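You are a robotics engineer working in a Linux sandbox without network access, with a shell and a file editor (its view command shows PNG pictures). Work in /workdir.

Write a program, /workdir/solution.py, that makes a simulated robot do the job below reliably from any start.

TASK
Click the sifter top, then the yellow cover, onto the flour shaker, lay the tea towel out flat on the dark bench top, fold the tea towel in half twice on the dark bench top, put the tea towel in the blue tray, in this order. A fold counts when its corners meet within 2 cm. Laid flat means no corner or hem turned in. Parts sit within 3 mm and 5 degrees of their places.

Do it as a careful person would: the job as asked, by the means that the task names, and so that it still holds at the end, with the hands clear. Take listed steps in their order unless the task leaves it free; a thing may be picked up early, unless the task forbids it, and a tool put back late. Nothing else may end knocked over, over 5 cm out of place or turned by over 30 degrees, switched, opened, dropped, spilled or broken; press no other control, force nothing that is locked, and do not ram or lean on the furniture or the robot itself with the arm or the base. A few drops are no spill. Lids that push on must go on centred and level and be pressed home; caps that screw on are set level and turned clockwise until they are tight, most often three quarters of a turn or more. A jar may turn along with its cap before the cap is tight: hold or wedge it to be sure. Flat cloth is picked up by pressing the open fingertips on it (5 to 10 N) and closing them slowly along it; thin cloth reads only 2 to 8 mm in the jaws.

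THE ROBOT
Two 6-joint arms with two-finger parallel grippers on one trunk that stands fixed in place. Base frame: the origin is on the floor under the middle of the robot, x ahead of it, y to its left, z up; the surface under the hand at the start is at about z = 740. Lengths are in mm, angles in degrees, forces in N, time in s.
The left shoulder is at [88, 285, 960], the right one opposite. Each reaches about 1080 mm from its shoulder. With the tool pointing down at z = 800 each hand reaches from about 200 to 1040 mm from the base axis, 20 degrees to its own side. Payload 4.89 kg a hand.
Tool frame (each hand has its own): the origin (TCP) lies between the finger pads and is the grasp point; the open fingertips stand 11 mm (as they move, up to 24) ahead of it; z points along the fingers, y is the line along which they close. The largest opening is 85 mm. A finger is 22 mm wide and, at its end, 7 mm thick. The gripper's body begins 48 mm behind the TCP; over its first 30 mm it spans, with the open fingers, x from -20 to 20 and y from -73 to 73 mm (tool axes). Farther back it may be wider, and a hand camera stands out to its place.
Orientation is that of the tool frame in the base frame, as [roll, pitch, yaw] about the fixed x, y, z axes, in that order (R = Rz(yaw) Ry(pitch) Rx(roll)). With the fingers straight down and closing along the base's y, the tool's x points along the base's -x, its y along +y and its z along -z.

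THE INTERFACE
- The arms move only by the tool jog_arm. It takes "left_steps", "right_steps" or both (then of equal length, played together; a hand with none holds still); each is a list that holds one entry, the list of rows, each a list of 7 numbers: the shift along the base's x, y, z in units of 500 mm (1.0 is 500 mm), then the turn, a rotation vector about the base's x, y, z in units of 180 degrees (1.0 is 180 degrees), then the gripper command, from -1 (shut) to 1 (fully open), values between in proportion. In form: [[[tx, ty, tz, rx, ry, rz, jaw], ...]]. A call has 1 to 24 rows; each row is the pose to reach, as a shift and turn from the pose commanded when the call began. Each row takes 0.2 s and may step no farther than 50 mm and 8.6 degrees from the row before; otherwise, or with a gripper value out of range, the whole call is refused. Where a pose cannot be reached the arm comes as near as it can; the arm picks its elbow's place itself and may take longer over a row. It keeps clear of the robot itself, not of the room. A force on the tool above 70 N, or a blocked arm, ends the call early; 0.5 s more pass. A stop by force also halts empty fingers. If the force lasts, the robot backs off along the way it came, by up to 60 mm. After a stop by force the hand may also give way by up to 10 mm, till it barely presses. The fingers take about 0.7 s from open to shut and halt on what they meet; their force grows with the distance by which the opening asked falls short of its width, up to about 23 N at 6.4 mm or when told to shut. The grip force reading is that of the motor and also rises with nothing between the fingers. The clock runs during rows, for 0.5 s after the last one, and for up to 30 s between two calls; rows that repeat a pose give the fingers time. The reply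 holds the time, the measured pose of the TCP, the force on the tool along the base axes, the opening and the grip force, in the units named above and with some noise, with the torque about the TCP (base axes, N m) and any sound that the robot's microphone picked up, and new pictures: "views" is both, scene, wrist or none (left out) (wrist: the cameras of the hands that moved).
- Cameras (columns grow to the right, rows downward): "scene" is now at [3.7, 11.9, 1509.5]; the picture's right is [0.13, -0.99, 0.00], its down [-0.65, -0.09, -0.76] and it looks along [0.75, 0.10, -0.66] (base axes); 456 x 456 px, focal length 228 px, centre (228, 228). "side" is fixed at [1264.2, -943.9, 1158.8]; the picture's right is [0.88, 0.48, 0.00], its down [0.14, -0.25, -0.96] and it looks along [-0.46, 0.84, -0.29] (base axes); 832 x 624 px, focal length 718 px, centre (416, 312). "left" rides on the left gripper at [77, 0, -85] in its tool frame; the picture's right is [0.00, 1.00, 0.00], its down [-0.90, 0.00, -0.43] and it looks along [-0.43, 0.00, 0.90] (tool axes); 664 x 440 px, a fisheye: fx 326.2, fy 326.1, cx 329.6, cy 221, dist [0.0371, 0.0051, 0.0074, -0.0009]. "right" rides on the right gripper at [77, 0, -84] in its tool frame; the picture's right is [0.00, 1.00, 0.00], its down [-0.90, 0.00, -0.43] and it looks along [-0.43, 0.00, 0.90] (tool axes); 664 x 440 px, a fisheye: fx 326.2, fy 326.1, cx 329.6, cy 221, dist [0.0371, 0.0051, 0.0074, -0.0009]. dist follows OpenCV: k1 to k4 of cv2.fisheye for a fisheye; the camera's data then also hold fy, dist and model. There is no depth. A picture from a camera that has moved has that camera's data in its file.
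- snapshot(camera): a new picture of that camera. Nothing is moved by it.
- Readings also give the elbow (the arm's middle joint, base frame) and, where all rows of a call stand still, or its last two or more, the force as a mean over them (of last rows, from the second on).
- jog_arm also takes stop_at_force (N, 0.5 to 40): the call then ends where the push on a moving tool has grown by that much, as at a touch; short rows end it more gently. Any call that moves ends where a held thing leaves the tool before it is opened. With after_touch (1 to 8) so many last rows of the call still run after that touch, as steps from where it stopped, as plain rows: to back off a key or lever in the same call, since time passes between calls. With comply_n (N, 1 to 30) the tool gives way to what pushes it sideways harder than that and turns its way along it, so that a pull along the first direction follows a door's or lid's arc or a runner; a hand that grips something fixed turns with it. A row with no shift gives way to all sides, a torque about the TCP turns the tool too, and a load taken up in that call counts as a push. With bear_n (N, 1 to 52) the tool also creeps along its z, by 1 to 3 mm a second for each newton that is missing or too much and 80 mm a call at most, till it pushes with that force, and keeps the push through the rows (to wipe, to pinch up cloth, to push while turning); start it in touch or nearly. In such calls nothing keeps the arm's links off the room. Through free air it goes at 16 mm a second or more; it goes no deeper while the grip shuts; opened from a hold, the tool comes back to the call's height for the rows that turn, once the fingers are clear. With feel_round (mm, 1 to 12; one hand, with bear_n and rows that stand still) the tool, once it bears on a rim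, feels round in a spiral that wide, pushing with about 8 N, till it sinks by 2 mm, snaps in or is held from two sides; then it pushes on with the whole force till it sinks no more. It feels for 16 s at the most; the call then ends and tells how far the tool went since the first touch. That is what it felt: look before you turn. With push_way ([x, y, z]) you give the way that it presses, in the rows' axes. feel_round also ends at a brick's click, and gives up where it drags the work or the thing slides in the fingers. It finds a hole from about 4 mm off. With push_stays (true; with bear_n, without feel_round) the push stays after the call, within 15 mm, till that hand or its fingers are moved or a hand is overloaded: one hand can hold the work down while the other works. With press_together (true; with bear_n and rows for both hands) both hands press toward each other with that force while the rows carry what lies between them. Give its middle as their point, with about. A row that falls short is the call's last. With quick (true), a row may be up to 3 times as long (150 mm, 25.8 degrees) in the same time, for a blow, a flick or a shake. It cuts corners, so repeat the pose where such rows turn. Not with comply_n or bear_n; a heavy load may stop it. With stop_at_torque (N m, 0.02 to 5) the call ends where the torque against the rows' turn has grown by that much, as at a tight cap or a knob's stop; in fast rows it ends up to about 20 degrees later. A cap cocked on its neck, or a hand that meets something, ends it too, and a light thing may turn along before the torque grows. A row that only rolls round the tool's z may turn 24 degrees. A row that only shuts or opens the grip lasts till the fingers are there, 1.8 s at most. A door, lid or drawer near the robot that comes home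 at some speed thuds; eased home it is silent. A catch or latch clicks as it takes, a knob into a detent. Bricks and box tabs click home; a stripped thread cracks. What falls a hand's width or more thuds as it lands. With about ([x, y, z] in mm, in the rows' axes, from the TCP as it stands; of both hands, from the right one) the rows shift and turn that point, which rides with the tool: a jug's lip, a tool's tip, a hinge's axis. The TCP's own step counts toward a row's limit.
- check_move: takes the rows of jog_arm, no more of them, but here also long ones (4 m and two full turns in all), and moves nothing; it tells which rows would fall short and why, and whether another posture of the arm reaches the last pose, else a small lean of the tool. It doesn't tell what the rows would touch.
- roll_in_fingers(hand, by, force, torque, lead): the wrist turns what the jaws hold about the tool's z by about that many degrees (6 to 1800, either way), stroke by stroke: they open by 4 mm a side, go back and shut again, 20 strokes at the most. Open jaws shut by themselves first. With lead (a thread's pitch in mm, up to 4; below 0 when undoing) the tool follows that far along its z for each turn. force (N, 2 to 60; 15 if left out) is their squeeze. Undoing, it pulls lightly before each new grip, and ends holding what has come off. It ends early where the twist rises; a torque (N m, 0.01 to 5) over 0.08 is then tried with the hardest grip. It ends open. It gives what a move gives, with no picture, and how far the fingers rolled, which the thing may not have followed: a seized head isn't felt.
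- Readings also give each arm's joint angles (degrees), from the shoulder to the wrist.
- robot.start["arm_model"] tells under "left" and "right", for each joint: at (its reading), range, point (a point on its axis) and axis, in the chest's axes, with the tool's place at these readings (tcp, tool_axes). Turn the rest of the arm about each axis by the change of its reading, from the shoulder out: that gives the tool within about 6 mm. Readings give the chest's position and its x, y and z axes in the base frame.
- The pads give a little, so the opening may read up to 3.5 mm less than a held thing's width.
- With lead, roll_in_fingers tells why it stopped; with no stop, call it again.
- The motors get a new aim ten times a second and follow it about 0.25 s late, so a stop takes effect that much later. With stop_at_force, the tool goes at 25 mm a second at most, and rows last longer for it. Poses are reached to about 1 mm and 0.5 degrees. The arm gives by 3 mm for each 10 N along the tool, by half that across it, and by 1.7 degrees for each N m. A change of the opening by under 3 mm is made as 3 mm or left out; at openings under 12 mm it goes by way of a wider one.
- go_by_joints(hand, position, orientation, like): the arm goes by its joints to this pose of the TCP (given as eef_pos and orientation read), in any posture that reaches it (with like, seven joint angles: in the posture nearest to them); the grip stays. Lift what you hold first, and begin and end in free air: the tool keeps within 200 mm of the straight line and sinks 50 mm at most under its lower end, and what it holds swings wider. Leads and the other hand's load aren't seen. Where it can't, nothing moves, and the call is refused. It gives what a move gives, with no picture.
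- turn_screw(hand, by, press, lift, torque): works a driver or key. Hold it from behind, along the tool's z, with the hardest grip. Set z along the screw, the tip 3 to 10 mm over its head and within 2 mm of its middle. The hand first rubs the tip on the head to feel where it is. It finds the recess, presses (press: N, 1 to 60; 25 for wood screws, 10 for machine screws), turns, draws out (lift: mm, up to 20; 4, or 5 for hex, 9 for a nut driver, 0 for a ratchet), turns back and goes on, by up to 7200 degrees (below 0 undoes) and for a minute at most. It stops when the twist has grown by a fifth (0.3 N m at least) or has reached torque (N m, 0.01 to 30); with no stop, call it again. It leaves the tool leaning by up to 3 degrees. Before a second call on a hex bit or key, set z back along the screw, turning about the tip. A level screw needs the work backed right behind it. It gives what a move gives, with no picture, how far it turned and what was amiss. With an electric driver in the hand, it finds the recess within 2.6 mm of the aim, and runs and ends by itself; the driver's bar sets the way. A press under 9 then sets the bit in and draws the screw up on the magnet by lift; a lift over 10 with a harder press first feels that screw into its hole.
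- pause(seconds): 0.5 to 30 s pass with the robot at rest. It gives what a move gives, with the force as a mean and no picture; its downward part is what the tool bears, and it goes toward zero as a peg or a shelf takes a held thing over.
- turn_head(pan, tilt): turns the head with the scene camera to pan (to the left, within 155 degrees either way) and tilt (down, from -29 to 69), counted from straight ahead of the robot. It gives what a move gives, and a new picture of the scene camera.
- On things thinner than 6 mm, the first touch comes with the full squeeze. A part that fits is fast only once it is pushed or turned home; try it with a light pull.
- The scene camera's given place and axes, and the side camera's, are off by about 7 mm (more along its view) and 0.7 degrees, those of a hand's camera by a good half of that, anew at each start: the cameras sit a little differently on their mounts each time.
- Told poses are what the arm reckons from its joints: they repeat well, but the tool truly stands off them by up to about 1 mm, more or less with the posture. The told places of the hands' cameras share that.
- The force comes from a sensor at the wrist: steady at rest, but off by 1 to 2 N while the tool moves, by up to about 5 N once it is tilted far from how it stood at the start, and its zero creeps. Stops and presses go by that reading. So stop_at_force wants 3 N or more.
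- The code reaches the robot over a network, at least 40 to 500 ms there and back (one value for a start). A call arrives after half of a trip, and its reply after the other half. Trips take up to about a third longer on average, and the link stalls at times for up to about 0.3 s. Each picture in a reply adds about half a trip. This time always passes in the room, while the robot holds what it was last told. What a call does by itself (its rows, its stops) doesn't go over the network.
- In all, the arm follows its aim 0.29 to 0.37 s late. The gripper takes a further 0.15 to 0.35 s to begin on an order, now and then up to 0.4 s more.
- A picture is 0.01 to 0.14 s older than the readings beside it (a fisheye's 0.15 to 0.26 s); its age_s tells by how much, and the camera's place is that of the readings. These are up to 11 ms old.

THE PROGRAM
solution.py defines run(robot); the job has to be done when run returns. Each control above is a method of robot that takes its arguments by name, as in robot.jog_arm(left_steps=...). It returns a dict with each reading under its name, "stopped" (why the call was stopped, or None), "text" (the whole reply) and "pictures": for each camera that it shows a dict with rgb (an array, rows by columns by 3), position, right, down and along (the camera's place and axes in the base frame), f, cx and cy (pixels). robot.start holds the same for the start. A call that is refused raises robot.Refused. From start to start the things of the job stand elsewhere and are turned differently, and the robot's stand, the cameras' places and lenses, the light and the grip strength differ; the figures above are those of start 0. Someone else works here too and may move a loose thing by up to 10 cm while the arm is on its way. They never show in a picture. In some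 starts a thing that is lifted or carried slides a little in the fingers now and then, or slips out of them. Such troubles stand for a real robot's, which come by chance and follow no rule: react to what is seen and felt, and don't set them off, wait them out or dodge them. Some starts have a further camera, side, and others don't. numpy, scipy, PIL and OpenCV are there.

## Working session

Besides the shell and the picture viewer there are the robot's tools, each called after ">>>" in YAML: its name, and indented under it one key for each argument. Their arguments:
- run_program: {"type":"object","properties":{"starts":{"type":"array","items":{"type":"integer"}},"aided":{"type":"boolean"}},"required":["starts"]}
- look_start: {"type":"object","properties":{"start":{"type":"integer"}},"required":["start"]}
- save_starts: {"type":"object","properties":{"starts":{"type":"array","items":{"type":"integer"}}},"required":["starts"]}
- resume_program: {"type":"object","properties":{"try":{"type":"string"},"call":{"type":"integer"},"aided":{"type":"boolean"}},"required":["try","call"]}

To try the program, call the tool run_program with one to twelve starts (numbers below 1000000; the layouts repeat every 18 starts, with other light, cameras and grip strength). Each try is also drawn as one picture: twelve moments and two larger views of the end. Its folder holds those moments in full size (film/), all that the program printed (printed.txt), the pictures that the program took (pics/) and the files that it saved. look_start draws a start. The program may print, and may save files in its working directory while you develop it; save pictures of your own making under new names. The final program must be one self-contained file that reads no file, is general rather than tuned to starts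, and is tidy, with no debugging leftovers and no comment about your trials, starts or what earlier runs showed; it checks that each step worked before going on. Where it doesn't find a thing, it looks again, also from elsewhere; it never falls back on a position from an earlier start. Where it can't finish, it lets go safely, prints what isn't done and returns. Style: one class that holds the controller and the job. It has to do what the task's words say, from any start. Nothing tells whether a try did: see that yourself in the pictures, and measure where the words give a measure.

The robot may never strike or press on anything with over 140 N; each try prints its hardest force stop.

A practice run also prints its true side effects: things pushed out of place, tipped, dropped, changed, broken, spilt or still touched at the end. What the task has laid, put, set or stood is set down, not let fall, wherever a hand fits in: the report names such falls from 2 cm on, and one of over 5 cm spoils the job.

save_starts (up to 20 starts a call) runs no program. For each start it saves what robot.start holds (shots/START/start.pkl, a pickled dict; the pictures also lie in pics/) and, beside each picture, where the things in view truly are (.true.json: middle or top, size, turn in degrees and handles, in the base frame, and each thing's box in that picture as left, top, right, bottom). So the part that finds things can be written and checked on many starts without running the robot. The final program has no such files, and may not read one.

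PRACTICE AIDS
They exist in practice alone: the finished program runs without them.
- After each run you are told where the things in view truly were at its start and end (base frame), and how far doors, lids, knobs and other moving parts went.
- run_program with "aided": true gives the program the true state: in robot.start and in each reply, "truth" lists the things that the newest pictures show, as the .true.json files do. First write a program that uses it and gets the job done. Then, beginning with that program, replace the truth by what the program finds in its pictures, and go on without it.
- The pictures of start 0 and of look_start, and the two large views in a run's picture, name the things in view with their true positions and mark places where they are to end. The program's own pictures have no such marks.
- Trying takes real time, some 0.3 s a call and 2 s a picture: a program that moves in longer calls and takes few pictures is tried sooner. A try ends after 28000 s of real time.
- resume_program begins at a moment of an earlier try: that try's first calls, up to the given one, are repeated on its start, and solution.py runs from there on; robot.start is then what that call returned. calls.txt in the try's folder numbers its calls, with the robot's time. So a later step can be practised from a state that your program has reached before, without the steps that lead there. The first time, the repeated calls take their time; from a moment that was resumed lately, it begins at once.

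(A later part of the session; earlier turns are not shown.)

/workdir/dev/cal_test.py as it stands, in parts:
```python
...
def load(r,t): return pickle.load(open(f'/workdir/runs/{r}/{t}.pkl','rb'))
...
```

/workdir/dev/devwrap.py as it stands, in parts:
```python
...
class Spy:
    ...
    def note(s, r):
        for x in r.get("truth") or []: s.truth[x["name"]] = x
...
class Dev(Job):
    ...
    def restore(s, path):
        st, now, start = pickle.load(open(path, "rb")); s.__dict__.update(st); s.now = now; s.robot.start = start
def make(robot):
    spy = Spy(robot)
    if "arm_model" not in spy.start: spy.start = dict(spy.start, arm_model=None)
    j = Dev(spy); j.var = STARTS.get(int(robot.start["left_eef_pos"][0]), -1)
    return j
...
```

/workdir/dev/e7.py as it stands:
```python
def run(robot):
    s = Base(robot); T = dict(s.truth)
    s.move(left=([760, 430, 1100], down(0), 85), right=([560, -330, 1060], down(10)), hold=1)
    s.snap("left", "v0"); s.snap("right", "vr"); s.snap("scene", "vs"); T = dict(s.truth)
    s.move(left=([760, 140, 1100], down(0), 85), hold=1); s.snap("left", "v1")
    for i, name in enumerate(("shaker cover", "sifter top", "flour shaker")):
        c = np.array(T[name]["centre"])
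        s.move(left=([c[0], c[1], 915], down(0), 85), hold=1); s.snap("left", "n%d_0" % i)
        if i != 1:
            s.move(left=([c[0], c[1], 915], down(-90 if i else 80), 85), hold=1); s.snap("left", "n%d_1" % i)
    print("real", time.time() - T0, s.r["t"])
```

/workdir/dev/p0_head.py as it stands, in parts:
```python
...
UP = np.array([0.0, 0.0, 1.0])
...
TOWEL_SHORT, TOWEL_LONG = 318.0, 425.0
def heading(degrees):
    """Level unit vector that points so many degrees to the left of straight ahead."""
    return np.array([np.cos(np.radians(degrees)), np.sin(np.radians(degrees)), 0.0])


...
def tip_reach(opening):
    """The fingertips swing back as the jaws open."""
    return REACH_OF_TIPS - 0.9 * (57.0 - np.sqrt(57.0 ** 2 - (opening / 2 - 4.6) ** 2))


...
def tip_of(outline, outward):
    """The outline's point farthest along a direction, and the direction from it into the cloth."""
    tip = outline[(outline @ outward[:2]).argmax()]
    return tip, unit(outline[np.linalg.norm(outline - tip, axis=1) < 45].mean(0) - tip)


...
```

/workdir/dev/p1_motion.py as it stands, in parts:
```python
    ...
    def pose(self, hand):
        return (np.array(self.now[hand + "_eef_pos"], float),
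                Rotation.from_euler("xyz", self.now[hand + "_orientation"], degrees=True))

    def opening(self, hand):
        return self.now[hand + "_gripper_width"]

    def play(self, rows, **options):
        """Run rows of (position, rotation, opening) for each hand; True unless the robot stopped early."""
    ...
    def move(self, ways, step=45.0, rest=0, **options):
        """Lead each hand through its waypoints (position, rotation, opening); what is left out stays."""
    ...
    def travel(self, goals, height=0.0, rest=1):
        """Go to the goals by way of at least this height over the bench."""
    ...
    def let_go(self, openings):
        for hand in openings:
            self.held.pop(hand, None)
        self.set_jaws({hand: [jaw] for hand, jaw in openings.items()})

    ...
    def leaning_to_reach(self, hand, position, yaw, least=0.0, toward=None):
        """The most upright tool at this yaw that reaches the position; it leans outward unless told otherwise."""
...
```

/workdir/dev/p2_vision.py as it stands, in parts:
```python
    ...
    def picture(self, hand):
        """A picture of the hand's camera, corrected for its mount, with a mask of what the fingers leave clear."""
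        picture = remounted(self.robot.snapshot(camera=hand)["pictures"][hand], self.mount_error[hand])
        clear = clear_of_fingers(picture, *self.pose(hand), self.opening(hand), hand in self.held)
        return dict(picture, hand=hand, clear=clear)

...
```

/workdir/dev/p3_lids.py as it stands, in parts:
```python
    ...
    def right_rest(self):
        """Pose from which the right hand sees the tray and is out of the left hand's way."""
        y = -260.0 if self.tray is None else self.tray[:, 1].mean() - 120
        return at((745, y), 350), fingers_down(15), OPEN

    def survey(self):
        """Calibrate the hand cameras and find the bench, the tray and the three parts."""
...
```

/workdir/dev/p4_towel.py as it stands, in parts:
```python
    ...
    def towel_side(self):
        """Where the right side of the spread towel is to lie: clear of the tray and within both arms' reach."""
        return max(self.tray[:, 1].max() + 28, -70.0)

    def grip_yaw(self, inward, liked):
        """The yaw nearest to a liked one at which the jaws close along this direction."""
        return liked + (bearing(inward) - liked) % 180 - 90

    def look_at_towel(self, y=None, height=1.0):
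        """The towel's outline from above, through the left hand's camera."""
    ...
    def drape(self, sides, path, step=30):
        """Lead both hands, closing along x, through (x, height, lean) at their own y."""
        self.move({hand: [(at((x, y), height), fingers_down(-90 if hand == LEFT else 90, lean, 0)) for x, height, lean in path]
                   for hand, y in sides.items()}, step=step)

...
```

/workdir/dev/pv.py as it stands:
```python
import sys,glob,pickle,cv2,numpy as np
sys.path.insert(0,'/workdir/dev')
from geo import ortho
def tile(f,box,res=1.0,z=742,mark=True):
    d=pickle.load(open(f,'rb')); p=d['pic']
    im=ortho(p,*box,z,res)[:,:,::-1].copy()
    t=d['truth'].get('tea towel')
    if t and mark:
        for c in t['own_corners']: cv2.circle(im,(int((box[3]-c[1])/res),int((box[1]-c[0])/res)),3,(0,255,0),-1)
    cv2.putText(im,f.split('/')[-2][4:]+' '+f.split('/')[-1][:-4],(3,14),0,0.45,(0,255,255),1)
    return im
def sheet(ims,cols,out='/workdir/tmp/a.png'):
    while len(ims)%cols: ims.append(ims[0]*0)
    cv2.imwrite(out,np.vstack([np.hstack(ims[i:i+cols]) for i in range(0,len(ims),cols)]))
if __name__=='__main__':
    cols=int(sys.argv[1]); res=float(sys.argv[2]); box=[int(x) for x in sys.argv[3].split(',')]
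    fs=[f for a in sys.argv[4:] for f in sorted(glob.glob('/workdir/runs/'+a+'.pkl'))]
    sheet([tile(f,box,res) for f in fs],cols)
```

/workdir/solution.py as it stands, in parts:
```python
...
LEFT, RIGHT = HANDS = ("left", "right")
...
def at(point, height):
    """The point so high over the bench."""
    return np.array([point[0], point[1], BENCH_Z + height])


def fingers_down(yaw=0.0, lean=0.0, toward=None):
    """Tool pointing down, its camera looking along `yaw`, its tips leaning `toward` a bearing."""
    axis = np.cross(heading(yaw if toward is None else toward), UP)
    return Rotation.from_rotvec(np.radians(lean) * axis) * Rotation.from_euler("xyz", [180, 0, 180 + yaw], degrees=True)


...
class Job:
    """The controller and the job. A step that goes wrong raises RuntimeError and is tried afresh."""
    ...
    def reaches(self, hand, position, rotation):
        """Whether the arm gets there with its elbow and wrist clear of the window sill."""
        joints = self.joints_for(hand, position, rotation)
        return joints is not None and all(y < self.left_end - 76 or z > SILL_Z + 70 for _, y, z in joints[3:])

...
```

```bash
cd /workdir; cat start0/pics/000_scene.json | head -50; python3 - <<'E'
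import json
t=json.load(open('/workdir/shots/0/pics/000_scene.true.json')) if False else None
import glob
print(glob.glob('/workdir/shots/0/**',recursive=True))
for f in glob.glob('/workdir/shots/0/**/*scene*.true.json',recursive=True):
    print(open(f).read()[:3500])
E
```

```text
{"position": [3.7, 11.9, 1509.5], "right": [0.1311, -0.9914, 0.0], "down": [-0.65, -0.086, -0.7551], "along": [0.7486, 0.099, -0.6556], "f": 228.2, "cx": 228.0, "cy": 228.0, "age_s": 0.051}['/workdir/shots/0/', '/workdir/shots/0/start.pkl', '/workdir/shots/0/pics', '/workdir/shots/0/pics/000_scene.png', '/workdir/shots/0/pics/000_left.json', '/workdir/shots/0/pics/000_left.png', '/workdir/shots/0/pics/000_side.true.json', '/workdir/shots/0/pics/000_scene.json', '/workdir/shots/0/pics/000_scene.true.json', '/workdir/shots/0/pics/000_right.true.json', '/workdir/shots/0/pics/000_right.png', '/workdir/shots/0/pics/000_left.true.json', '/workdir/shots/0/pics/000_side.json', '/workdir/shots/0/pics/000_right.json', '/workdir/shots/0/pics/000_side.png']
{"time_s": 0.0, "things": [{"name": "flour shaker", "centre": [653.0, 537.0, 784.0], "size": [55.0, 55.0, 88.0], "yaw": -114.0, "tilt": 0, "foot_top_z": [740.0, 828.0], "box": [125, 238, 143, 259]}, {"name": "sifter top", "centre": [682.0, 343.0, 751.0], "size": [60.0, 60.0, 22.0], "yaw": 150.0, "tilt": 0, "foot_top_z": [740.0, 762.0], "box": [172, 248, 185, 259]}, {"name": "shaker cover", "centre": [765.0, 599.0, 747.0], "size": [55.0, 55.0, 14.0], "yaw": 11.0, "tilt": 0, "foot_top_z": [740.0, 754.0], "box": [128, 232, 140, 240]}, {"name": "tea towel", "centre": [860.0, 106.0, 760.0], "corners": [[867.0, -11.0, 741.0], [970.0, 1.0, 741.0], [796.0, 233.0, 754.0], [765.0, 182.0, 756.0]], "top_z": 799.0, "own_corners": [[804.0, 229.0, 741.0], [800.0, 120.0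, 741.0], [970.0, 1.0, 741.0], [823.0, 46.0, 773.0]], "lies_open": 0.2, "box": [207, 220, 258, 245]}, {"name": "dark bench top", "top": [885.0, 100.0, 740.0], "size": [1180.0, 600.0], "yaw": -90.0}, {"name": "linen tray", "top": [780.0, -245.0, 744.0], "size": [229.0, 294.0], "yaw": -90.0}, {"name": "blue tray", "centre": [780.0, -245.0, 755.0], "size": [235.0, 300.0, 30.0], "yaw": -90.0, "tilt": 0, "foot_top_z": [740.0, 770.0], "box": [280, 225, 342, 278]}]}
```

```bash
cd /workdir; for d in runs/012_* runs/013_*; do echo == $d; grep -A2 -h "pinch {'bear_n'" $d/log.txt | grep -v "^--" | python3 -c "
import sys,re
prev=None;out=[]
for l in sys.stdin:
    t=float(re.search(r't=([\d.]+)',l).group(1))
    ws=re.findall(r'\| (\w) \[.*?\] F\[.*?, .*?, (.*?)\] w([\d.]+) g([\d.]+)',l)
    k='B' if 'bear_n' in l else 'S' if 'set_jaws' in l else 'L'
    if k=='B' and (not out or out[-1][0] in 'SL'):
        if out: print(' '.join(out))
        out=[];prev=t
    out.append(k+'%.1f'%(t-prev)+''.join('(%s/%s)'%(w,g) for h,f,w,g in ws)); prev=t
print(' '.join(out))
"; done 2>/dev/null | head -90; grep -n "def pinch" -A16 runs/012_start0/solution.py | head -30
```

```text
== runs/012_start0
B0.0(40.5/0.3) B7.5(3.7/7.3) L0.8(2.3/6.2)
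B0.0(40.7/1.0) B2.7(0.0/18.9) L0.9(0.0/18.9)
== runs/012_start13
B0.0(40.8/0.1) B3.7(4.5/30.0) L1.2(4.5/29.7)
B0.0(40.0/0.4) B7.6(0.0/1.3) L1.1(0.0/0.1)
== runs/012_start15
B0.0(40.0/0.6) B7.4(2.8/10.5) L1.3(2.5/10.2)
B0.0(40.9/0.4) B8.0(0.0/2.1) L1.4(0.0/0.1)
== runs/012_start17
B0.0(40.5/1.0) B3.4(1.5/41.5) L1.0(1.5/42.3)
B0.0(40.9/1.1) B7.5(2.9/14.9) L1.0(2.9/15.1)
B0.0(40.1/1.7) B7.0(0.0/1.9) L1.0(0.0/0.1)
== runs/012_start4
B0.0(40.8/0.3) B7.2(4.0/6.8) L1.2(4.0/7.1)
B0.0(40.4/1.0) B7.7(2.0/6.2) L1.1(1.6/6.2)
== runs/012_start8
B0.0(40.3/0.3) B7.4(2.3/4.8) L1.0(2.3/4.7)
B0.0(39.9/0.9) B7.0(2.6/7.3) L1.0(2.3/5.5)
== runs/013_start0
B0.0(30.8/0.7) B1.7(12.9/2.6) S5.9(4.8/3.2) S0.9(4.8/3.2)
B0.0(29.9/1.1) B1.7(10.8/0.6) S5.9(2.8/2.6) L1.5(2.3/22.8)
B0.0(34.7/0.8) B2.1(12.9/1.5) S5.9(5.3/3.9) S0.9(5.3/4.0)
B0.0(30.8/0.5) B1.7(11.5/0.2) S5.9(2.8/4.7) L0.9(2.3/4.6)
B0.0(30.4/1.1) B2.1(11.5/1.3) S5.9(3.2/4.9) L0.9(2.8/5.4)
B0.0(34.7/1.2) B1.8(13.6/2.0) S2.1(9.2/21.6) L0.9(2.3/5.2)
B0.0(40.5/0.7)(41.2/1.0) B1.9(12.0/0.9)(10.3/0.2) S5.9(3.7/4.1)(3.2/4.1) L0.9(3.2/3.4)(2.8/3.2)
B0.0(44.4/0.1) B1.6(14.5/0.0) S1.5(0.0/16.7) L0.9(0.0/17.1)
== runs/013_start1
B0.0(30.4/0.6) B2.5(12.5/4.3) S2.4(3.6/39.0) L0.8(3.6/38.7)
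B0.0(30.0/0.1) B2.5(10.9/1.1) S5.9(3.3/7.3) L0.9(3.3/7.1)
B0.0(34.3/1.5) B1.7(12.5/0.2) S5.9(2.6/9.3) L0.8(2.6/8.7)
== runs/013_start13
B0.0(30.4/1.1) B2.7(14.1/0.1) S6.1(0.0/1.2) L1.4(0.0/0.1)
B0.0(30.1/0.5) B1.9(14.1/2.7) S2.4(1.9/29.4) L1.2(1.9/29.9)
B0.0(30.1/1.1) B2.1(13.6/1.1) S2.4(1.9/29.4) L1.1(1.9/30.1)
B0.0(30.4/0.8) B2.0(13.6/4.1) S6.1(3.2/6.7) L1.2(2.4/4.8)
B0.0(30.4/0.1) B2.1(12.8/0.3) S2.2(4.5/30.5) L1.2(4.5/29.9)
B0.0(34.7/0.4) B2.1(13.1/0.6) S6.2(4.5/4.8) S1.2(4.5/5.1)
B0.0(40.8/1.0)(40.3/1.0) B2.9(14.1/1.0)(13.6/0.4) S6.4(5.6/4.6)(2.4/29.7) S1.1(5.6/4.4)
B0.0(44.5/0.0) B2.0(14.4/0.0) S1.7(0.0/21.4) L1.2(0.0/21.2)
== runs/013_start17
B0.0(30.4/0.9) B2.0(13.1/1.7) S1.8(2.1/41.8) L1.0(2.1/41.8)
B0.0(30.4/0.7) B2.0(12.7/1.1) S6.0(2.9/12.6) L1.0(2.1/9.1)
B0.0(30.0/0.4) B2.0(12.7/1.4) S2.3(8.0/36.9) L1.0(2.1/13.3)
== runs/013_start2
B0.0(30.0/0.8) B1.9(13.2/3.0) S6.3(1.2/4.1) L1.3(1.2/3.7)
B0.0(30.0/0.4) B2.8(14.0/3.8) S2.0(8.4/32.8) L2.1(4.8/40.8)
B0.0(30.0/1.0) B2.5(12.4/0.8) S6.3(0.8/1.1) L1.3(0.4/0.0)
B0.0(30.8/1.0) B2.0(12.0/3.0) S6.3(3.2/5.3) L1.3(2.8/4.9)
B0.0(30.4/1.6) B2.0(11.6/4.1) S6.3(4.0/10.1) L1.3(2.8/5.0)
B0.0(34.4/1.2) B2.3(12.8/1.3) S2.4(2.0/41.2) L1.3(2.0/41.0)
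== runs/013_start8
B0.0(30.0/0.6) B2.0(12.9/1.4) S6.0(2.3/8.3) L0.9(2.3/8.6)
B0.0(30.0/0.8) B1.8(13.2/0.2) S6.0(2.3/8.7) L1.0(2.3/9.0)
B0.0(34.0/0.6) B2.0(11.9/1.0) S6.2(4.0/8.5) L1.6(2.0/43.1)
680:    def pinch(self, spots, width=40.0):
681-        """Press each hand's open fingertips on the cloth at (spot, yaw) and close them slowly along it."""
682-        goals = {}
683-        for hand, (spot, yaw) in spots.items():
684-            outward = bearing(at(spot, 0) - self.model[hand]["point"][0])
685-            toward = yaw if np.cos(np.radians(yaw - outward)) > 0 else yaw + 180
686-            rotation = self.leaning_to_reach(hand, at(spot, tip_reach(width)), yaw, toward=toward)
687-            goals[hand] = (at(spot, 45) - rotation.apply([0, 0, tip_reach(width)]), rotation, width)
688-        self.travel(goals, 110, rest=0)
689-        self.move({hand: (position - 37 * UP,) for hand, (position, _, _) in goals.items()}, step=25, rest=1)
690-        self.play({hand: [(*self.aim[hand], width)] * 4 for hand in spots}, bear_n=7)
691-        self.set_jaws({hand: [*np.arange(width - 7, 12, -7), 0, 0] for hand in spots}, bear_n=7)
692-        self.move({hand: (self.aim[hand][0] + 20 * UP,) for hand in spots})
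693-        if min(map(self.opening, spots)) < 0.7:
694-            raise RuntimeError("the pinch caught no cloth")
695-        self.held.update({hand: 0.6 for hand in spots})
696-
697:    def pinch_end(self, hand, outline, outward):
698-        """Pinch the end of the cloth that sticks out along a direction."""
699-        end, _ = corner_of(outline, outward)
700-        inward = unit(outline[np.linalg.norm(outline - end, axis=1) < 60].mean(0) - end)
701-        self.pinch({hand: (end + 22 * inward, self.grip_yaw(hand, inward, 0))})
702-
703-    def drop_hem(self, hands, away):
704-        """Open the jaws, draw them off the cloth and rise."""
705-        self.let_go({hand: 30 for hand in hands})
706-        self.move({hand: [(self.aim[hand][0] + away + 15 * UP,), (self.aim[hand][0] + away + 90 * UP,)] for hand in hands})
707-
708-    def trail(self):
709-        """Let the towel hang from the left hand and lay it out in a line; gives its outline and direction."""
```

```bash
cd /workdir; grep -n "def pinch" -A22 dev/base.py dev/e7.py dev/e6.py | head -70; for d in runs/006* runs/007*; do ls $d | head -30 | tr '\n' ' '; done; head -c 1500 runs/013_start0/calls.txt | head -8
```

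```text
dev/base.py:107:def pinch(s, tg, w=40, f=7, n=6, tag=None):
dev/base.py-108-    """tg: hand -> (xy, R)"""
dev/base.py-109-    s.move(**{h: [([*xy, 800], R, w), ([*xy, 740 + tip(w) + 5], R, w)] for h, (xy, R) in tg.items()})
dev/base.py-110-    r = s.rows({h: [(*s.cmd[h], w)] * 3 for h in tg}, bear_n=f)
dev/base.py-111-    for h in tg: s.show(h, "touch")
dev/base.py-112-    r = s.rows({h: [(*s.cmd[h], w * (1 - (i + 1) / n)) for i in range(n)] for h in tg}, bear_n=f)
dev/base.py-113-    for h in tg:
dev/base.py-114-        s.show(h, "shut")
dev/base.py-115-        if tag: s.snap(h, tag + h)
calls.txt film film.png l3.pkl l3.png l6.pkl l6.png pics pleft.pkl pleft.png pright.pkl pright.png printed.txt qleft.pkl qleft.png qright.pkl qright.png s1.pkl s1.png s2.pkl s2.png s3.pkl s3.png s4.pkl s4.png s5.pkl s5.png s6.pkl s6.png solution.py calls.txt film film.png l2.pkl l2.png l3.pkl l3.png l6.pkl l6.png pics printed.txt qleft.pkl qleft.png qright.pkl qright.png s1.pkl s1.png s2.pkl s2.png s3.pkl s3.png s4.pkl s4.png s5.pkl s5.png s6.pkl s6.png solution.py 1 2.9 s jog_arm
2 3.0 s snapshot
3 3.1 s snapshot
4 6.1 s jog_arm
5 6.2 s snapshot
6 6.3 s snapshot
7 9.3 s jog_arm
8 9.4 s snapshot
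```

```bash
cd /workdir; cat dev/sv.py | head -30; for i in $(seq 0 17); do [ -f shots/$i/pics/000_side.png ] && echo -n "$i "; done; echo; cat > dev/off.py <<'E'
import sys,pickle,numpy as np,types
sys.path.insert(0,'/workdir')
import importlib, solution as S
from solution import *
def load(path):
    st,now,start=pickle.load(open(path,'rb'))
    j=S.Job.__new__(S.Job); j.__dict__.update(st); j.now=now; j.robot=types.SimpleNamespace(start=start); return j
E
python3 - <<'E'
import sys; sys.path.insert(0,'/workdir/dev')
from off import *
j=load('runs/013_start0/cp_flat.pkl')
print(j.model['left']['range'], j.front, j.left_end)
for hand,ys in ((RIGHT,(-46,24,100)),(LEFT,(333,403,250,150))):
  for y in ys:
    for h in (24,150,330,450):
      row=[]
      for lean in (0,20,40,60,75):
        xs=[x for x in range(700,1200,10) if j.reaches(hand,at((x,y),h),fingers_down(-90 if hand==LEFT else 90,lean,0))]
        row.append(max(xs) if xs else 0)
      print(hand,y,h,row)
E
```

```text
import glob,pickle,cv2,numpy as np,sys,importlib
sys.path.insert(0,'/workdir'); sys.path.insert(0,'/workdir/dev')
import solution as S
from geo import start, truth
np.set_printoptions(precision=2, suppress=True, linewidth=200)
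class R: pass
def survey(s):
    d=glob.glob(f'/workdir/runs/0[01][90]_start{s}')[-1]
    fs=sorted(glob.glob(d+'/*_survey.pkl'),key=lambda f:f.split('/')[-1]); fs=[f for f in fs if 'cp_' not in f][-5:]
    D=[pickle.load(open(f,'rb')) for f in fs]; P=[dict(d['pic'],clear=S.clear_of_fingers(d['pic'],*d['pose'],85)) for d in D]
    r=R(); r.start=start(s); j=S.Job(r)
    import os
    c=f'/workdir/tmp/cal{s}.pkl'
    if os.path.exists(c): j.mount_error=pickle.load(open(c,'rb')); P=[S.remounted(p,j.mount_error[p['hand']]) for p in P]
    else: P=j.calibrate(P); pickle.dump(j.mount_error,open(c,'wb'))
    return j,P,truth(s)
0 1 2 3 4 5 6 7 8 9 10 11 12 13 14 15 16 17 
[[-170.0, 170.0], [-95.0, 112.0], [0.0, 0.0], [2.0, 164.0], [-66.0, 273.0], [-170.0, 170.0], [-175.0, 175.0]] 577.5 697.5
right -46 24 [900, 980, 1030, 1040, 1020]
right -46 150 [880, 970, 1030, 1060, 1050]
right -46 330 [810, 910, 990, 1040, 1050]
right -46 450 [730, 850, 940, 1010, 1030]
right 24 24 [860, 940, 990, 1000, 980]
right 24 150 [840, 930, 1000, 1020, 1010]
right 24 330 [770, 870, 960, 1010, 1010]
right 24 450 [0, 800, 900, 970, 990]
right 100 24 [820, 900, 950, 950, 930]
right 100 150 [800, 880, 950, 970, 960]
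right 100 330 [720, 820, 910, 960, 960]
right 100 450 [0, 750, 850, 920, 940]
left 333 24 [970, 1050, 1100, 1120, 1100]
left 333 150 [960, 1040, 1110, 1130, 1130]
left 333 330 [900, 990, 1070, 1120, 1130]
left 333 450 [830, 930, 1030, 1090, 1110]
left 403 24 [980, 1060, 1110, 1120, 1110]
left 403 150 [960, 1050, 1110, 1140, 1130]
left 403 330 [900, 1000, 1080, 1130, 1140]
left 403 450 [830, 940, 1030, 1100, 1120]
left 250 24 [960, 1040, 1090, 1110, 1090]
left 250 150 [940, 1030, 1090, 1120, 1120]
left 250 330 [880, 980, 1060, 1110, 1120]
left 250 450 [810, 920, 1020, 1080, 1100]
left 150 24 [940, 1020, 1070, 1080, 1060]
left 150 150 [920, 1010, 1070, 1100, 1090]
left 150 330 [860, 960, 1040, 1080, 1090]
left 150 450 [780, 890, 990, 1050, 1070]
```

```bash
cd /workdir/dev; cat >> devwrap.py <<'E'
def _shot(s, tag, cam="side"):
    r = s.robot.snapshot(camera=cam)
    cv2.imwrite("%s_%s.png" % (tag, cam), r["pictures"][cam]["rgb"][:, :, ::-1]); s.note(tag)
Dev.shot = _shot
def resume(j, robot, path, held=()):
    now = robot.start
    j.restore(path); j.now = now
    j.aim = {h: j.pose(h) for h in HANDS}
    j.jaw = {h: (0 if h in held else j.opening(h)) for h in HANDS}
    j.held = {h: 0.6 for h in held}
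E
cat > r3.py <<'E'
def expA(j):
    j.survey()
    rng = np.random.default_rng(j.var)
    for k in range(12):
        try:
            if k % 3 == 0: o = j.look_at_towel(height=5.0)
            m = o.mean(0); tip, inw = tip_of(o, heading([200, 130, 90][k % 3]))
            spot = tip + 28 * inw; w = 34.0; h = LEFT
            rot = j.leaning_to_reach(h, at(spot, 24), j.grip_yaw(np.array([inw[1], -inw[0]]), -30))
            p = at(spot, 45) - rot.apply([0, 0, tip_reach(w)])
            j.travel({h: (p, rot, w)}, 110, rest=0)
            j.move({h: (p - 37 * UP,)}, step=25, rest=1)
            j.play({h: [(*j.aim[h], w)] * 4}, bear_n=7)
            v = (k + j.var) % 6; t0 = j.robot.t; P, R = j.aim[h]
            if v == 0: j.play({h: [(P, R, 0)] * 2}, bear_n=7)
            if v == 1: j.play({h: [(P + [0.2 * (i % 2), 0, 0], R, w * (1 - i / 6)) for i in range(1, 7)] + [(P, R, 0)] * 2}, bear_n=7)
            if v == 2: j.play({h: [(P, R, 24), (P, R, 14)]}, bear_n=7); P, R = j.aim[h]; j.play({h: [(P + 2 * UP, R, 0)] * 3})
            if v == 3: j.play({h: [(P, R, 24), (P, R, 14)]}, bear_n=7); P, R = j.aim[h]; j.play({h: [(P + i * UP, R, 0) for i in (0.5, 1, 2, 4, 7, 10)]})
            if v == 4: j.play({h: [(P, R, 27), (P, R, 20), (P, R, 0), (P, R, 0)]}, bear_n=5)
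            if v == 5: j.play({h: [(P - 1 * UP, R, 0)] * 3})
            res = [(j.opening(h), j.now[h + "_grasp_force"], round(j.robot.t - t0, 1))]
            for dz in (15, 30):
                t0 = j.robot.t; j.move({h: (j.aim[h][0] + dz * UP,)}); res.append((j.opening(h), j.now[h + "_grasp_force"], round(j.robot.t - t0, 1)))
            print("v", v, res, file=j.robot.notes, flush=True)
            j.move({h: (j.aim[h][0] - 36 * UP,)}); j.let_go({h: 40}); j.move({h: (j.aim[h][0] + 60 * UP,)})
        except RuntimeError as e:
            print("v", k, e, file=j.robot.notes, flush=True); j.let_go({LEFT: 40}); j.move({LEFT: (j.aim[LEFT][0] + 60 * UP,)})
def expB(j):
    sides = {RIGHT: j.towel_side() + 24, LEFT: j.towel_side() + TOWEL_LONG - 22}
    j.move({hand: (j.aim[hand][0] + 90 * UP,) for hand in HANDS})
    j.drape(sides, [(850, 370, 45), (1000, 350, 60)], step=35); j.move({h: (None,) for h in HANDS}, rest=3); j.shot("b1"); j.shot("b1", "scene")
    j.drape(sides, [(1005, 295, 60), (950, 255, 50)]); j.shot("b2")
    j.drape(sides, [(760, 110, 25), (680, 60, 8), (612, 40, 0)]); j.shot("b3")
    j.drape(sides, [(612, 30, 0)])
    j.play({h: [(*j.aim[h], 0)] * 3 for h in HANDS}, bear_n=5); j.shot("b4"); j.picture(LEFT); j.picture(RIGHT)
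    j.held = {}
    j.play({h: [(j.aim[h][0] + [-w / 2, 0, 0], j.aim[h][1], w) for w in (8, 16, 24, 32, 40)] for h in HANDS}, bear_n=5); j.shot("b5")
    j.move({h: (j.aim[h][0] + 90 * UP,) for h in HANDS}); j.shot("b6")
    j.move({RIGHT: j.right_rest()})
    j.look_at_towel(); j.note("laid")
def run(robot):
    j = make(robot)
    try:
        if robot.start["t"] < 1: expA(j)
        else:
            resume(j, robot, "/workdir/runs/013_start0/cp_flat.pkl", HANDS); expB(j)
    except Exception:
        print(traceback.format_exc()[-400:], file=j.robot.notes, flush=True)
E
./mk.sh p0_head.py p1_motion.py p2_vision.py p3_lids.py p4_towel.py devwrap.py r3.py
```

```text
ok
```

>>> run_program:
  starts: [1,3,5,8]
  aided: true

```text
start 1: the program ran to its end; ended at 208 s after 128 calls; force stops 0; side effects: none; picture: runs/014_start1/film.png
truly, at the start (base frame, mm): flour shaker middle [832.0, 403.0, 784.0], turned 114.0 degrees; sifter top middle [701.0, 624.0, 751.0], turned -149.0 degrees; shaker cover middle [743.0, 432.0, 747.0], turned -81.0 degrees; tea towel middle [831.0, 166.0, 761.0], its own corners [[798.0, 280.0, 741.0], [765.0, 195.0, 741.0], [935.0, 70.0, 741.0], [820.0, 113.0, 773.0]], 19% lying open; dark bench top top [885.0, 100.0, 740.0], turned -90.0 degrees; linen tray top [780.0, -245.0, 744.0], turned -90.0 degrees; blue tray middle [780.0, -245.0, 755.0], turned -90.0 degrees
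truly, at the end (base frame, mm): flour shaker middle [832.0, 403.0, 784.0], turned 114.0 degrees; sifter top middle [701.0, 624.0, 751.0], turned -149.0 degrees; shaker cover middle [743.0, 432.0, 747.0], turned -81.0 degrees; tea towel middle [821.0, 173.0, 756.0], its own corners [[758.0, 329.0, 741.0], [731.0, 193.0, 741.0], [935.0, 71.0, 741.0], [820.0, 113.0, 763.0]], 26% lying open; dark bench top top [885.0, 100.0, 740.0], turned -90.0 degrees; linen tray top [780.0, -245.0, 744.0], turned -90.0 degrees; blue tray middle [780.0, -245.0, 755.0], turned -90.0 degrees

start 3: the program ran to its end; ended at 210 s after 126 calls; force stops 0; side effects: none; picture: runs/014_start3/film.png
truly, at the start (base frame, mm): flour shaker middle [643.0, 507.0, 784.0], turned -159.0 degrees; sifter top middle [865.0, 368.0, 751.0], turned -104.0 degrees; shaker cover middle [733.0, 479.0, 747.0], turned 155.0 degrees; tea towel middle [923.0, 84.0, 762.0], its own corners [[899.0, 213.0, 743.0], [865.0, 108.0, 741.0], [1016.0, -30.0, 744.0], [959.0, 55.0, 755.0]], 19% lying open; dark bench top top [885.0, 100.0, 740.0], turned -90.0 degrees; linen tray top [780.0, -245.0, 744.0], turned -90.0 degrees; blue tray middle [780.0, -245.0, 755.0], turned -90.0 degrees
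truly, at the end (base frame, mm): flour shaker middle [643.0, 507.0, 784.0], turned -159.0 degrees; sifter top middle [865.0, 368.0, 751.0], turned -104.0 degrees; shaker cover middle [733.0, 479.0, 747.0], turned 155.0 degrees; tea towel middle [894.0, 113.0, 755.0], its own corners [[861.0, 284.0, 753.0], [849.0, 140.0, 741.0], [943.0, -28.0, 741.0], [934.0, 63.0, 764.0]], 23% lying open; dark bench top top [885.0, 100.0, 740.0], turned -90.0 degrees; linen tray top [780.0, -245.0, 744.0], turned -90.0 degrees; blue tray middle [780.0, -245.0, 755.0], turned -90.0 degrees

start 5: the program ran to its end; ended at 214 s after 128 calls; force stops 0; side effects: none; picture: runs/014_start5/film.png
truly, at the start (base frame, mm): flour shaker middle [767.0, 394.0, 784.0], turned -124.0 degrees; sifter top middle [719.0, 564.0, 751.0], turned -1.0 degrees; shaker cover middle [632.0, 406.0, 747.0], turned -40.0 degrees; tea towel middle [910.0, 91.0, 760.0], its own corners [[813.0, 184.0, 741.0], [838.0, 86.0, 741.0], [1047.0, 33.0, 741.0], [901.0, 28.0, 750.0]], 20% lying open; dark bench top top [885.0, 100.0, 740.0], turned -90.0 degrees; linen tray top [780.0, -245.0, 744.0], turned -90.0 degrees; blue tray middle [780.0, -245.0, 755.0], turned -90.0 degrees
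truly, at the end (base frame, mm): flour shaker middle [767.0, 394.0, 784.0], turned -124.0 degrees; sifter top middle [719.0, 564.0, 751.0], turned -1.0 degrees; shaker cover middle [632.0, 406.0, 747.0], turned -40.0 degrees; tea towel middle [903.0, 115.0, 754.0], its own corners [[838.0, 271.0, 743.0], [818.0, 137.0, 741.0], [1047.0, 33.0, 741.0], [900.0, 24.0, 747.0]], 23% lying open; dark bench top top [885.0, 100.0, 740.0], turned -90.0 degrees; linen tray top [780.0, -245.0, 744.0], turned -90.0 degrees; blue tray middle [780.0, -245.0, 755.0], turned -90.0 degrees

start 8: the program ran to its end; ended at 222 s after 128 calls; force stops 0; side effects: none; picture: runs/014_start8/film.png
truly, at the start (base frame, mm): flour shaker middle [740.0, 505.0, 784.0], turned -53.0 degrees; sifter top middle [847.0, 653.0, 751.0], turned -52.0 degrees; shaker cover middle [726.0, 636.0, 747.0], turned -70.0 degrees; tea towel middle [880.0, 198.0, 762.0], its own corners [[869.0, 319.0, 741.0], [824.0, 225.0, 741.0], [948.0, 86.0, 741.0], [873.0, 159.0, 779.0]], 19% lying open; dark bench top top [885.0, 200.0, 740.0], turned -90.0 degrees; linen tray top [780.0, -145.0, 744.0], turned -90.0 degrees; blue tray middle [780.0, -145.0, 755.0], turned -90.0 degrees
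truly, at the end (base frame, mm): flour shaker middle [740.0, 505.0, 784.0], turned -53.0 degrees; sifter top middle [847.0, 653.0, 751.0], turned -52.0 degrees; shaker cover middle [726.0, 636.0, 747.0], turned -70.0 degrees; tea towel middle [874.0, 191.0, 754.0], its own corners [[796.0, 370.0, 741.0], [812.0, 231.0, 741.0], [945.0, 54.0, 741.0], [865.0, 125.0, 750.0]], 27% lying open; dark bench top top [885.0, 200.0, 740.0], turned -90.0 degrees; linen tray top [780.0, -145.0, 744.0], turned -90.0 degrees; blue tray middle [780.0, -145.0, 755.0], turned -90.0 degrees
```

>>> resume_program:
  try: "013_start0"
  call: 143
  aided: true

```text
start 0: the program ran to its end; ended at 306 s after 21 calls; force stops 0; side effects: none; picture: runs/015_start0/film.png
truly, at the start (base frame, mm): flour shaker middle [653.0, 537.0, 784.0], turned -114.0 degrees; sifter top middle [682.0, 343.0, 751.0], turned 150.0 degrees; shaker cover middle [765.0, 599.0, 747.0], turned 11.0 degrees; tea towel middle [860.0, 106.0, 760.0], its own corners [[804.0, 229.0, 741.0], [800.0, 120.0, 741.0], [970.0, 1.0, 741.0], [823.0, 46.0, 773.0]], 20% lying open; dark bench top top [885.0, 100.0, 740.0], turned -90.0 degrees; linen tray top [780.0, -245.0, 744.0], turned -90.0 degrees; blue tray middle [780.0, -245.0, 755.0], turned -90.0 degrees
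truly, at the end (base frame, mm): flour shaker middle [925.0, 571.0, 784.0], turned -115.0 degrees; sifter top middle [926.0, 571.0, 832.0], turned 148.0 degrees; shaker cover middle [926.0, 571.0, 842.0], turned 11.0 degrees; tea towel middle [727.0, 145.0, 743.0], its own corners [[882.0, 364.0, 741.0], [630.0, 349.0, 744.0], [592.0, -71.0, 747.0], [858.0, -69.0, 741.0]], 85% lying open; dark bench top top [885.0, 100.0, 740.0], turned -90.0 degrees; linen tray top [780.0, -245.0, 744.0], turned -90.0 degrees; blue tray middle [780.0, -245.0, 755.0], turned -90.0 degrees
```

```bash
cd /workdir; ls runs | tail -6; cat runs/014_*/notes.txt | sort | cut -c1-150; cat runs/015*/notes.txt
```

```text
013_start8
014_start1
014_start3
014_start5
014_start8
015_start0
v 0 [(0.0, 25.7, 1.7), (0.0, 25.6, 0.9), (0.0, 24.9, 1.0)]
v 0 [(1.7, 38.5, 1.7), (1.7, 39.1, 0.9), (1.7, 39.0, 0.9)]
v 0 [(2.0, 38.8, 2.7), (2.0, 39.3, 0.9), (2.0, 39.3, 0.9)]
v 0 [(2.5, 25.7, 2.7), (2.5, 25.5, 0.9), (2.5, 25.3, 1.0)]
v 0 [(2.6, 43.1, 2.6), (2.6, 42.5, 1.0), (2.6, 42.8, 1.0)]
v 0 [(4.0, 14.8, 3.2), (3.6, 13.9, 1.0), (3.6, 13.8, 1.0)]
v 0 [(4.0, 27.9, 2.1), (4.0, 27.4, 0.8), (4.0, 28.4, 0.9)]
v 0 [(4.3, 5.2, 5.9), (2.0, 27.9, 1.5), (2.0, 27.6, 0.9)]
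v 1 [(2.3, 39.0, 3.5), (2.3, 39.3, 0.9), (2.3, 38.8, 0.9)]
v 1 [(2.3, 42.5, 3.8), (2.3, 42.8, 1.0), (2.3, 43.1, 1.0)]
v 1 [(2.5, 33.6, 4.3), (2.5, 33.5, 0.9), (2.5, 33.4, 1.0)]
v 1 [(4.0, 4.5, 8.1), (2.0, 39.0, 1.5), (2.0, 38.5, 0.9)]
v 1 [(4.3, 9.1, 7.9), (3.2, 5.2, 0.9), (3.2, 4.9, 1.0)]
v 1 [(6.5, 8.2, 8.3), (3.2, 27.8, 1.5), (3.2, 28.0, 0.9)]
v 1 [(8.2, 34.2, 3.6), (4.3, 43.0, 2.0), (4.3, 42.7, 1.0)]
v 10 stopped in row 1 (left hand): the held thing left the tool; the commanded pose is now the measured one
v 2 [(0.0, 31.8, 3.6), (0.0, 31.4, 0.9), (0.0, 31.3, 0.9)]
v 2 [(2.3, 42.4, 4.7), (2.3, 43.2, 1.0), (2.3, 43.4, 1.0)]
v 2 [(2.3, 42.8, 3.4), (2.3, 42.7, 0.9), (2.3, 42.2, 1.0)]
v 2 [(2.6, 38.8, 4.4), (2.6, 38.9, 0.9), (2.6, 38.5, 0.9)]
v 2 [(2.9, 8.3, 3.5), (2.9, 9.0, 1.0), (2.9, 8.5, 0.9)]
v 2 [(5.2, 19.2, 3.7), (2.9, 13.2, 0.8), (2.9, 13.0, 1.1)]
v 2 [(6.5, 10.9, 4.0), (2.5, 33.5, 1.5), (2.5, 33.9, 1.0)]
v 2 [(7.9, 7.3, 3.0), (3.2, 27.9, 1.6), (3.2, 27.8, 0.9)]
v 3 [(1.4, 33.8, 4.9), (1.4, 34.2, 0.9), (1.4, 33.9, 0.9)]
v 3 [(2.0, 42.9, 9.4), (2.0, 42.7, 1.0), (2.0, 42.6, 1.0)]
v 3 [(2.3, 39.3, 4.5), (2.3, 38.4, 0.9), (2.3, 38.7, 0.9)]
v 3 [(2.6, 39.2, 9.3), (2.6, 38.5, 0.9), (2.6, 38.7, 0.9)]
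v 3 [(2.9, 6.6, 8.4), (2.9, 6.1, 1.0), (2.9, 6.3, 0.9)]
v 3 [(2.9, 7.6, 4.4), (2.3, 8.3, 1.0), (2.3, 8.2, 0.8)]
v 3 [(3.3, 42.9, 5.4), (3.3, 42.3, 1.0), (3.3, 42.9, 1.0)]
v 3 [(4.3, 27.9, 5.0), (4.3, 27.8, 0.8), (4.3, 28.2, 1.0)]
v 4 [(2.3, 11.3, 6.7), (2.3, 11.8, 1.0), (2.3, 11.4, 1.0)]
v 4 [(2.3, 12.9, 6.9), (2.3, 12.9, 0.9), (2.3, 12.8, 0.9)]
v 4 [(2.3, 6.7, 6.9), (1.6, 4.9, 0.9), (1.6, 5.1, 0.9)]
v 4 [(2.6, 12.7, 10.0), (2.6, 12.6, 0.9), (2.6, 12.9, 1.0)]
v 4 [(3.2, 10.6, 6.9), (3.2, 9.6, 1.0), (3.2, 9.0, 0.9)]
v 4 [(3.2, 6.0, 7.3), (2.0, 2.4, 0.9), (2.0, 2.7, 0.8)]
v 4 [(3.6, 10.5, 6.8), (3.6, 10.8, 0.9), (3.6, 10.4, 0.9)]
v 4 [(7.3, 23.7, 3.0), (2.0, 39.0, 1.6), (2.0, 38.8, 0.9)]
v 5 [(2.0, 38.7, 1.9), (2.0, 39.0, 0.9), (2.0, 39.1, 0.8)]
v 5 [(2.3, 43.3, 2.4), (2.3, 42.6, 1.0), (2.3, 42.8, 0.9)]
v 5 [(3.6, 34.1, 1.4), (3.2, 33.5, 0.9), (3.2, 33.7, 0.9)]
v 5 [(4.0, 28.0, 1.3), (2.9, 27.8, 0.9), (2.9, 27.8, 1.0)]
v 5 [(5.9, 4.2, 1.3), (2.3, 42.7, 1.0), (2.3, 42.8, 1.0)]
v 5 [(5.9, 9.2, 1.9), (4.3, 3.6, 0.9), (4.3, 5.2, 0.9)]
v 5 [(6.5, 3.0, 2.3), (1.6, 27.7, 1.5), (1.6, 26.9, 1.0)]
v 5 [(7.9, 4.9, 2.1), (3.2, 30.0, 1.6), (3.2, 28.9, 0.9)]
b1 #4 t287 | T [[1058, 368, 801], [1042, 346, 1065], [1005, -72, 1085], [990, -37, 816]] open 0.17 top 347
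b1 #5 t287 | T [[1057, 368, 801], [1042, 346, 1065], [1005, -72, 1085], [992, -38, 816]] open 0.17 top 347
b2 #7 t289 | T [[1051, 361, 741], [988, 347, 964], [954, -73, 990], [995, -41, 741]] open 0.27 top 252
b3 #9 t293 | T [[881, 365, 741], [628, 348, 743], [613, -73, 774], [863, -69, 741]] open 0.84 top 36
b4 #12 t296 | T [[881, 365, 741], [629, 349, 743], [612, -73, 760], [859, -69, 741]] open 0.83 top 22
b5 #16 t298 | T [[882, 364, 741], [630, 349, 744], [595, -71, 751], [858, -69, 741]] open 0.84 top 22
b6 #18 t299 | T [[882, 364, 741], [630, 349, 744], [592, -71, 747], [858, -69, 741]] open 0.85 top 22
laid #21 t306 | T [[882, 364, 741], [630, 349, 744], [592, -71, 747], [858, -69, 741]] open 0.85 top 22 sides [252 421 266 433]
```

```bash
cd /workdir/runs/015_start0; ls; python3 - <<'E'
import cv2,numpy as np
ims=[cv2.imread(f'b{i}_side.png')[130:480,180:700] for i in range(1,7)]
cv2.imwrite('/workdir/tmp/b.png',np.vstack([np.hstack(ims[:3]),np.hstack(ims[3:])]))
E
cd /workdir; python3 dev/pv.py 1 0.8 560,960,-130,420 '015_start0/*look*'
```

```text
013_l_expB.pkl
014_r_expB.pkl
021_l_look_at_towel.pkl
b1_scene.png
b1_side.png
b2_side.png
b3_side.png
b4_side.png
b5_side.png
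b6_side.png
calls.txt
film
film.png
log.txt
notes.txt
pics
printed.txt
solution.py
```

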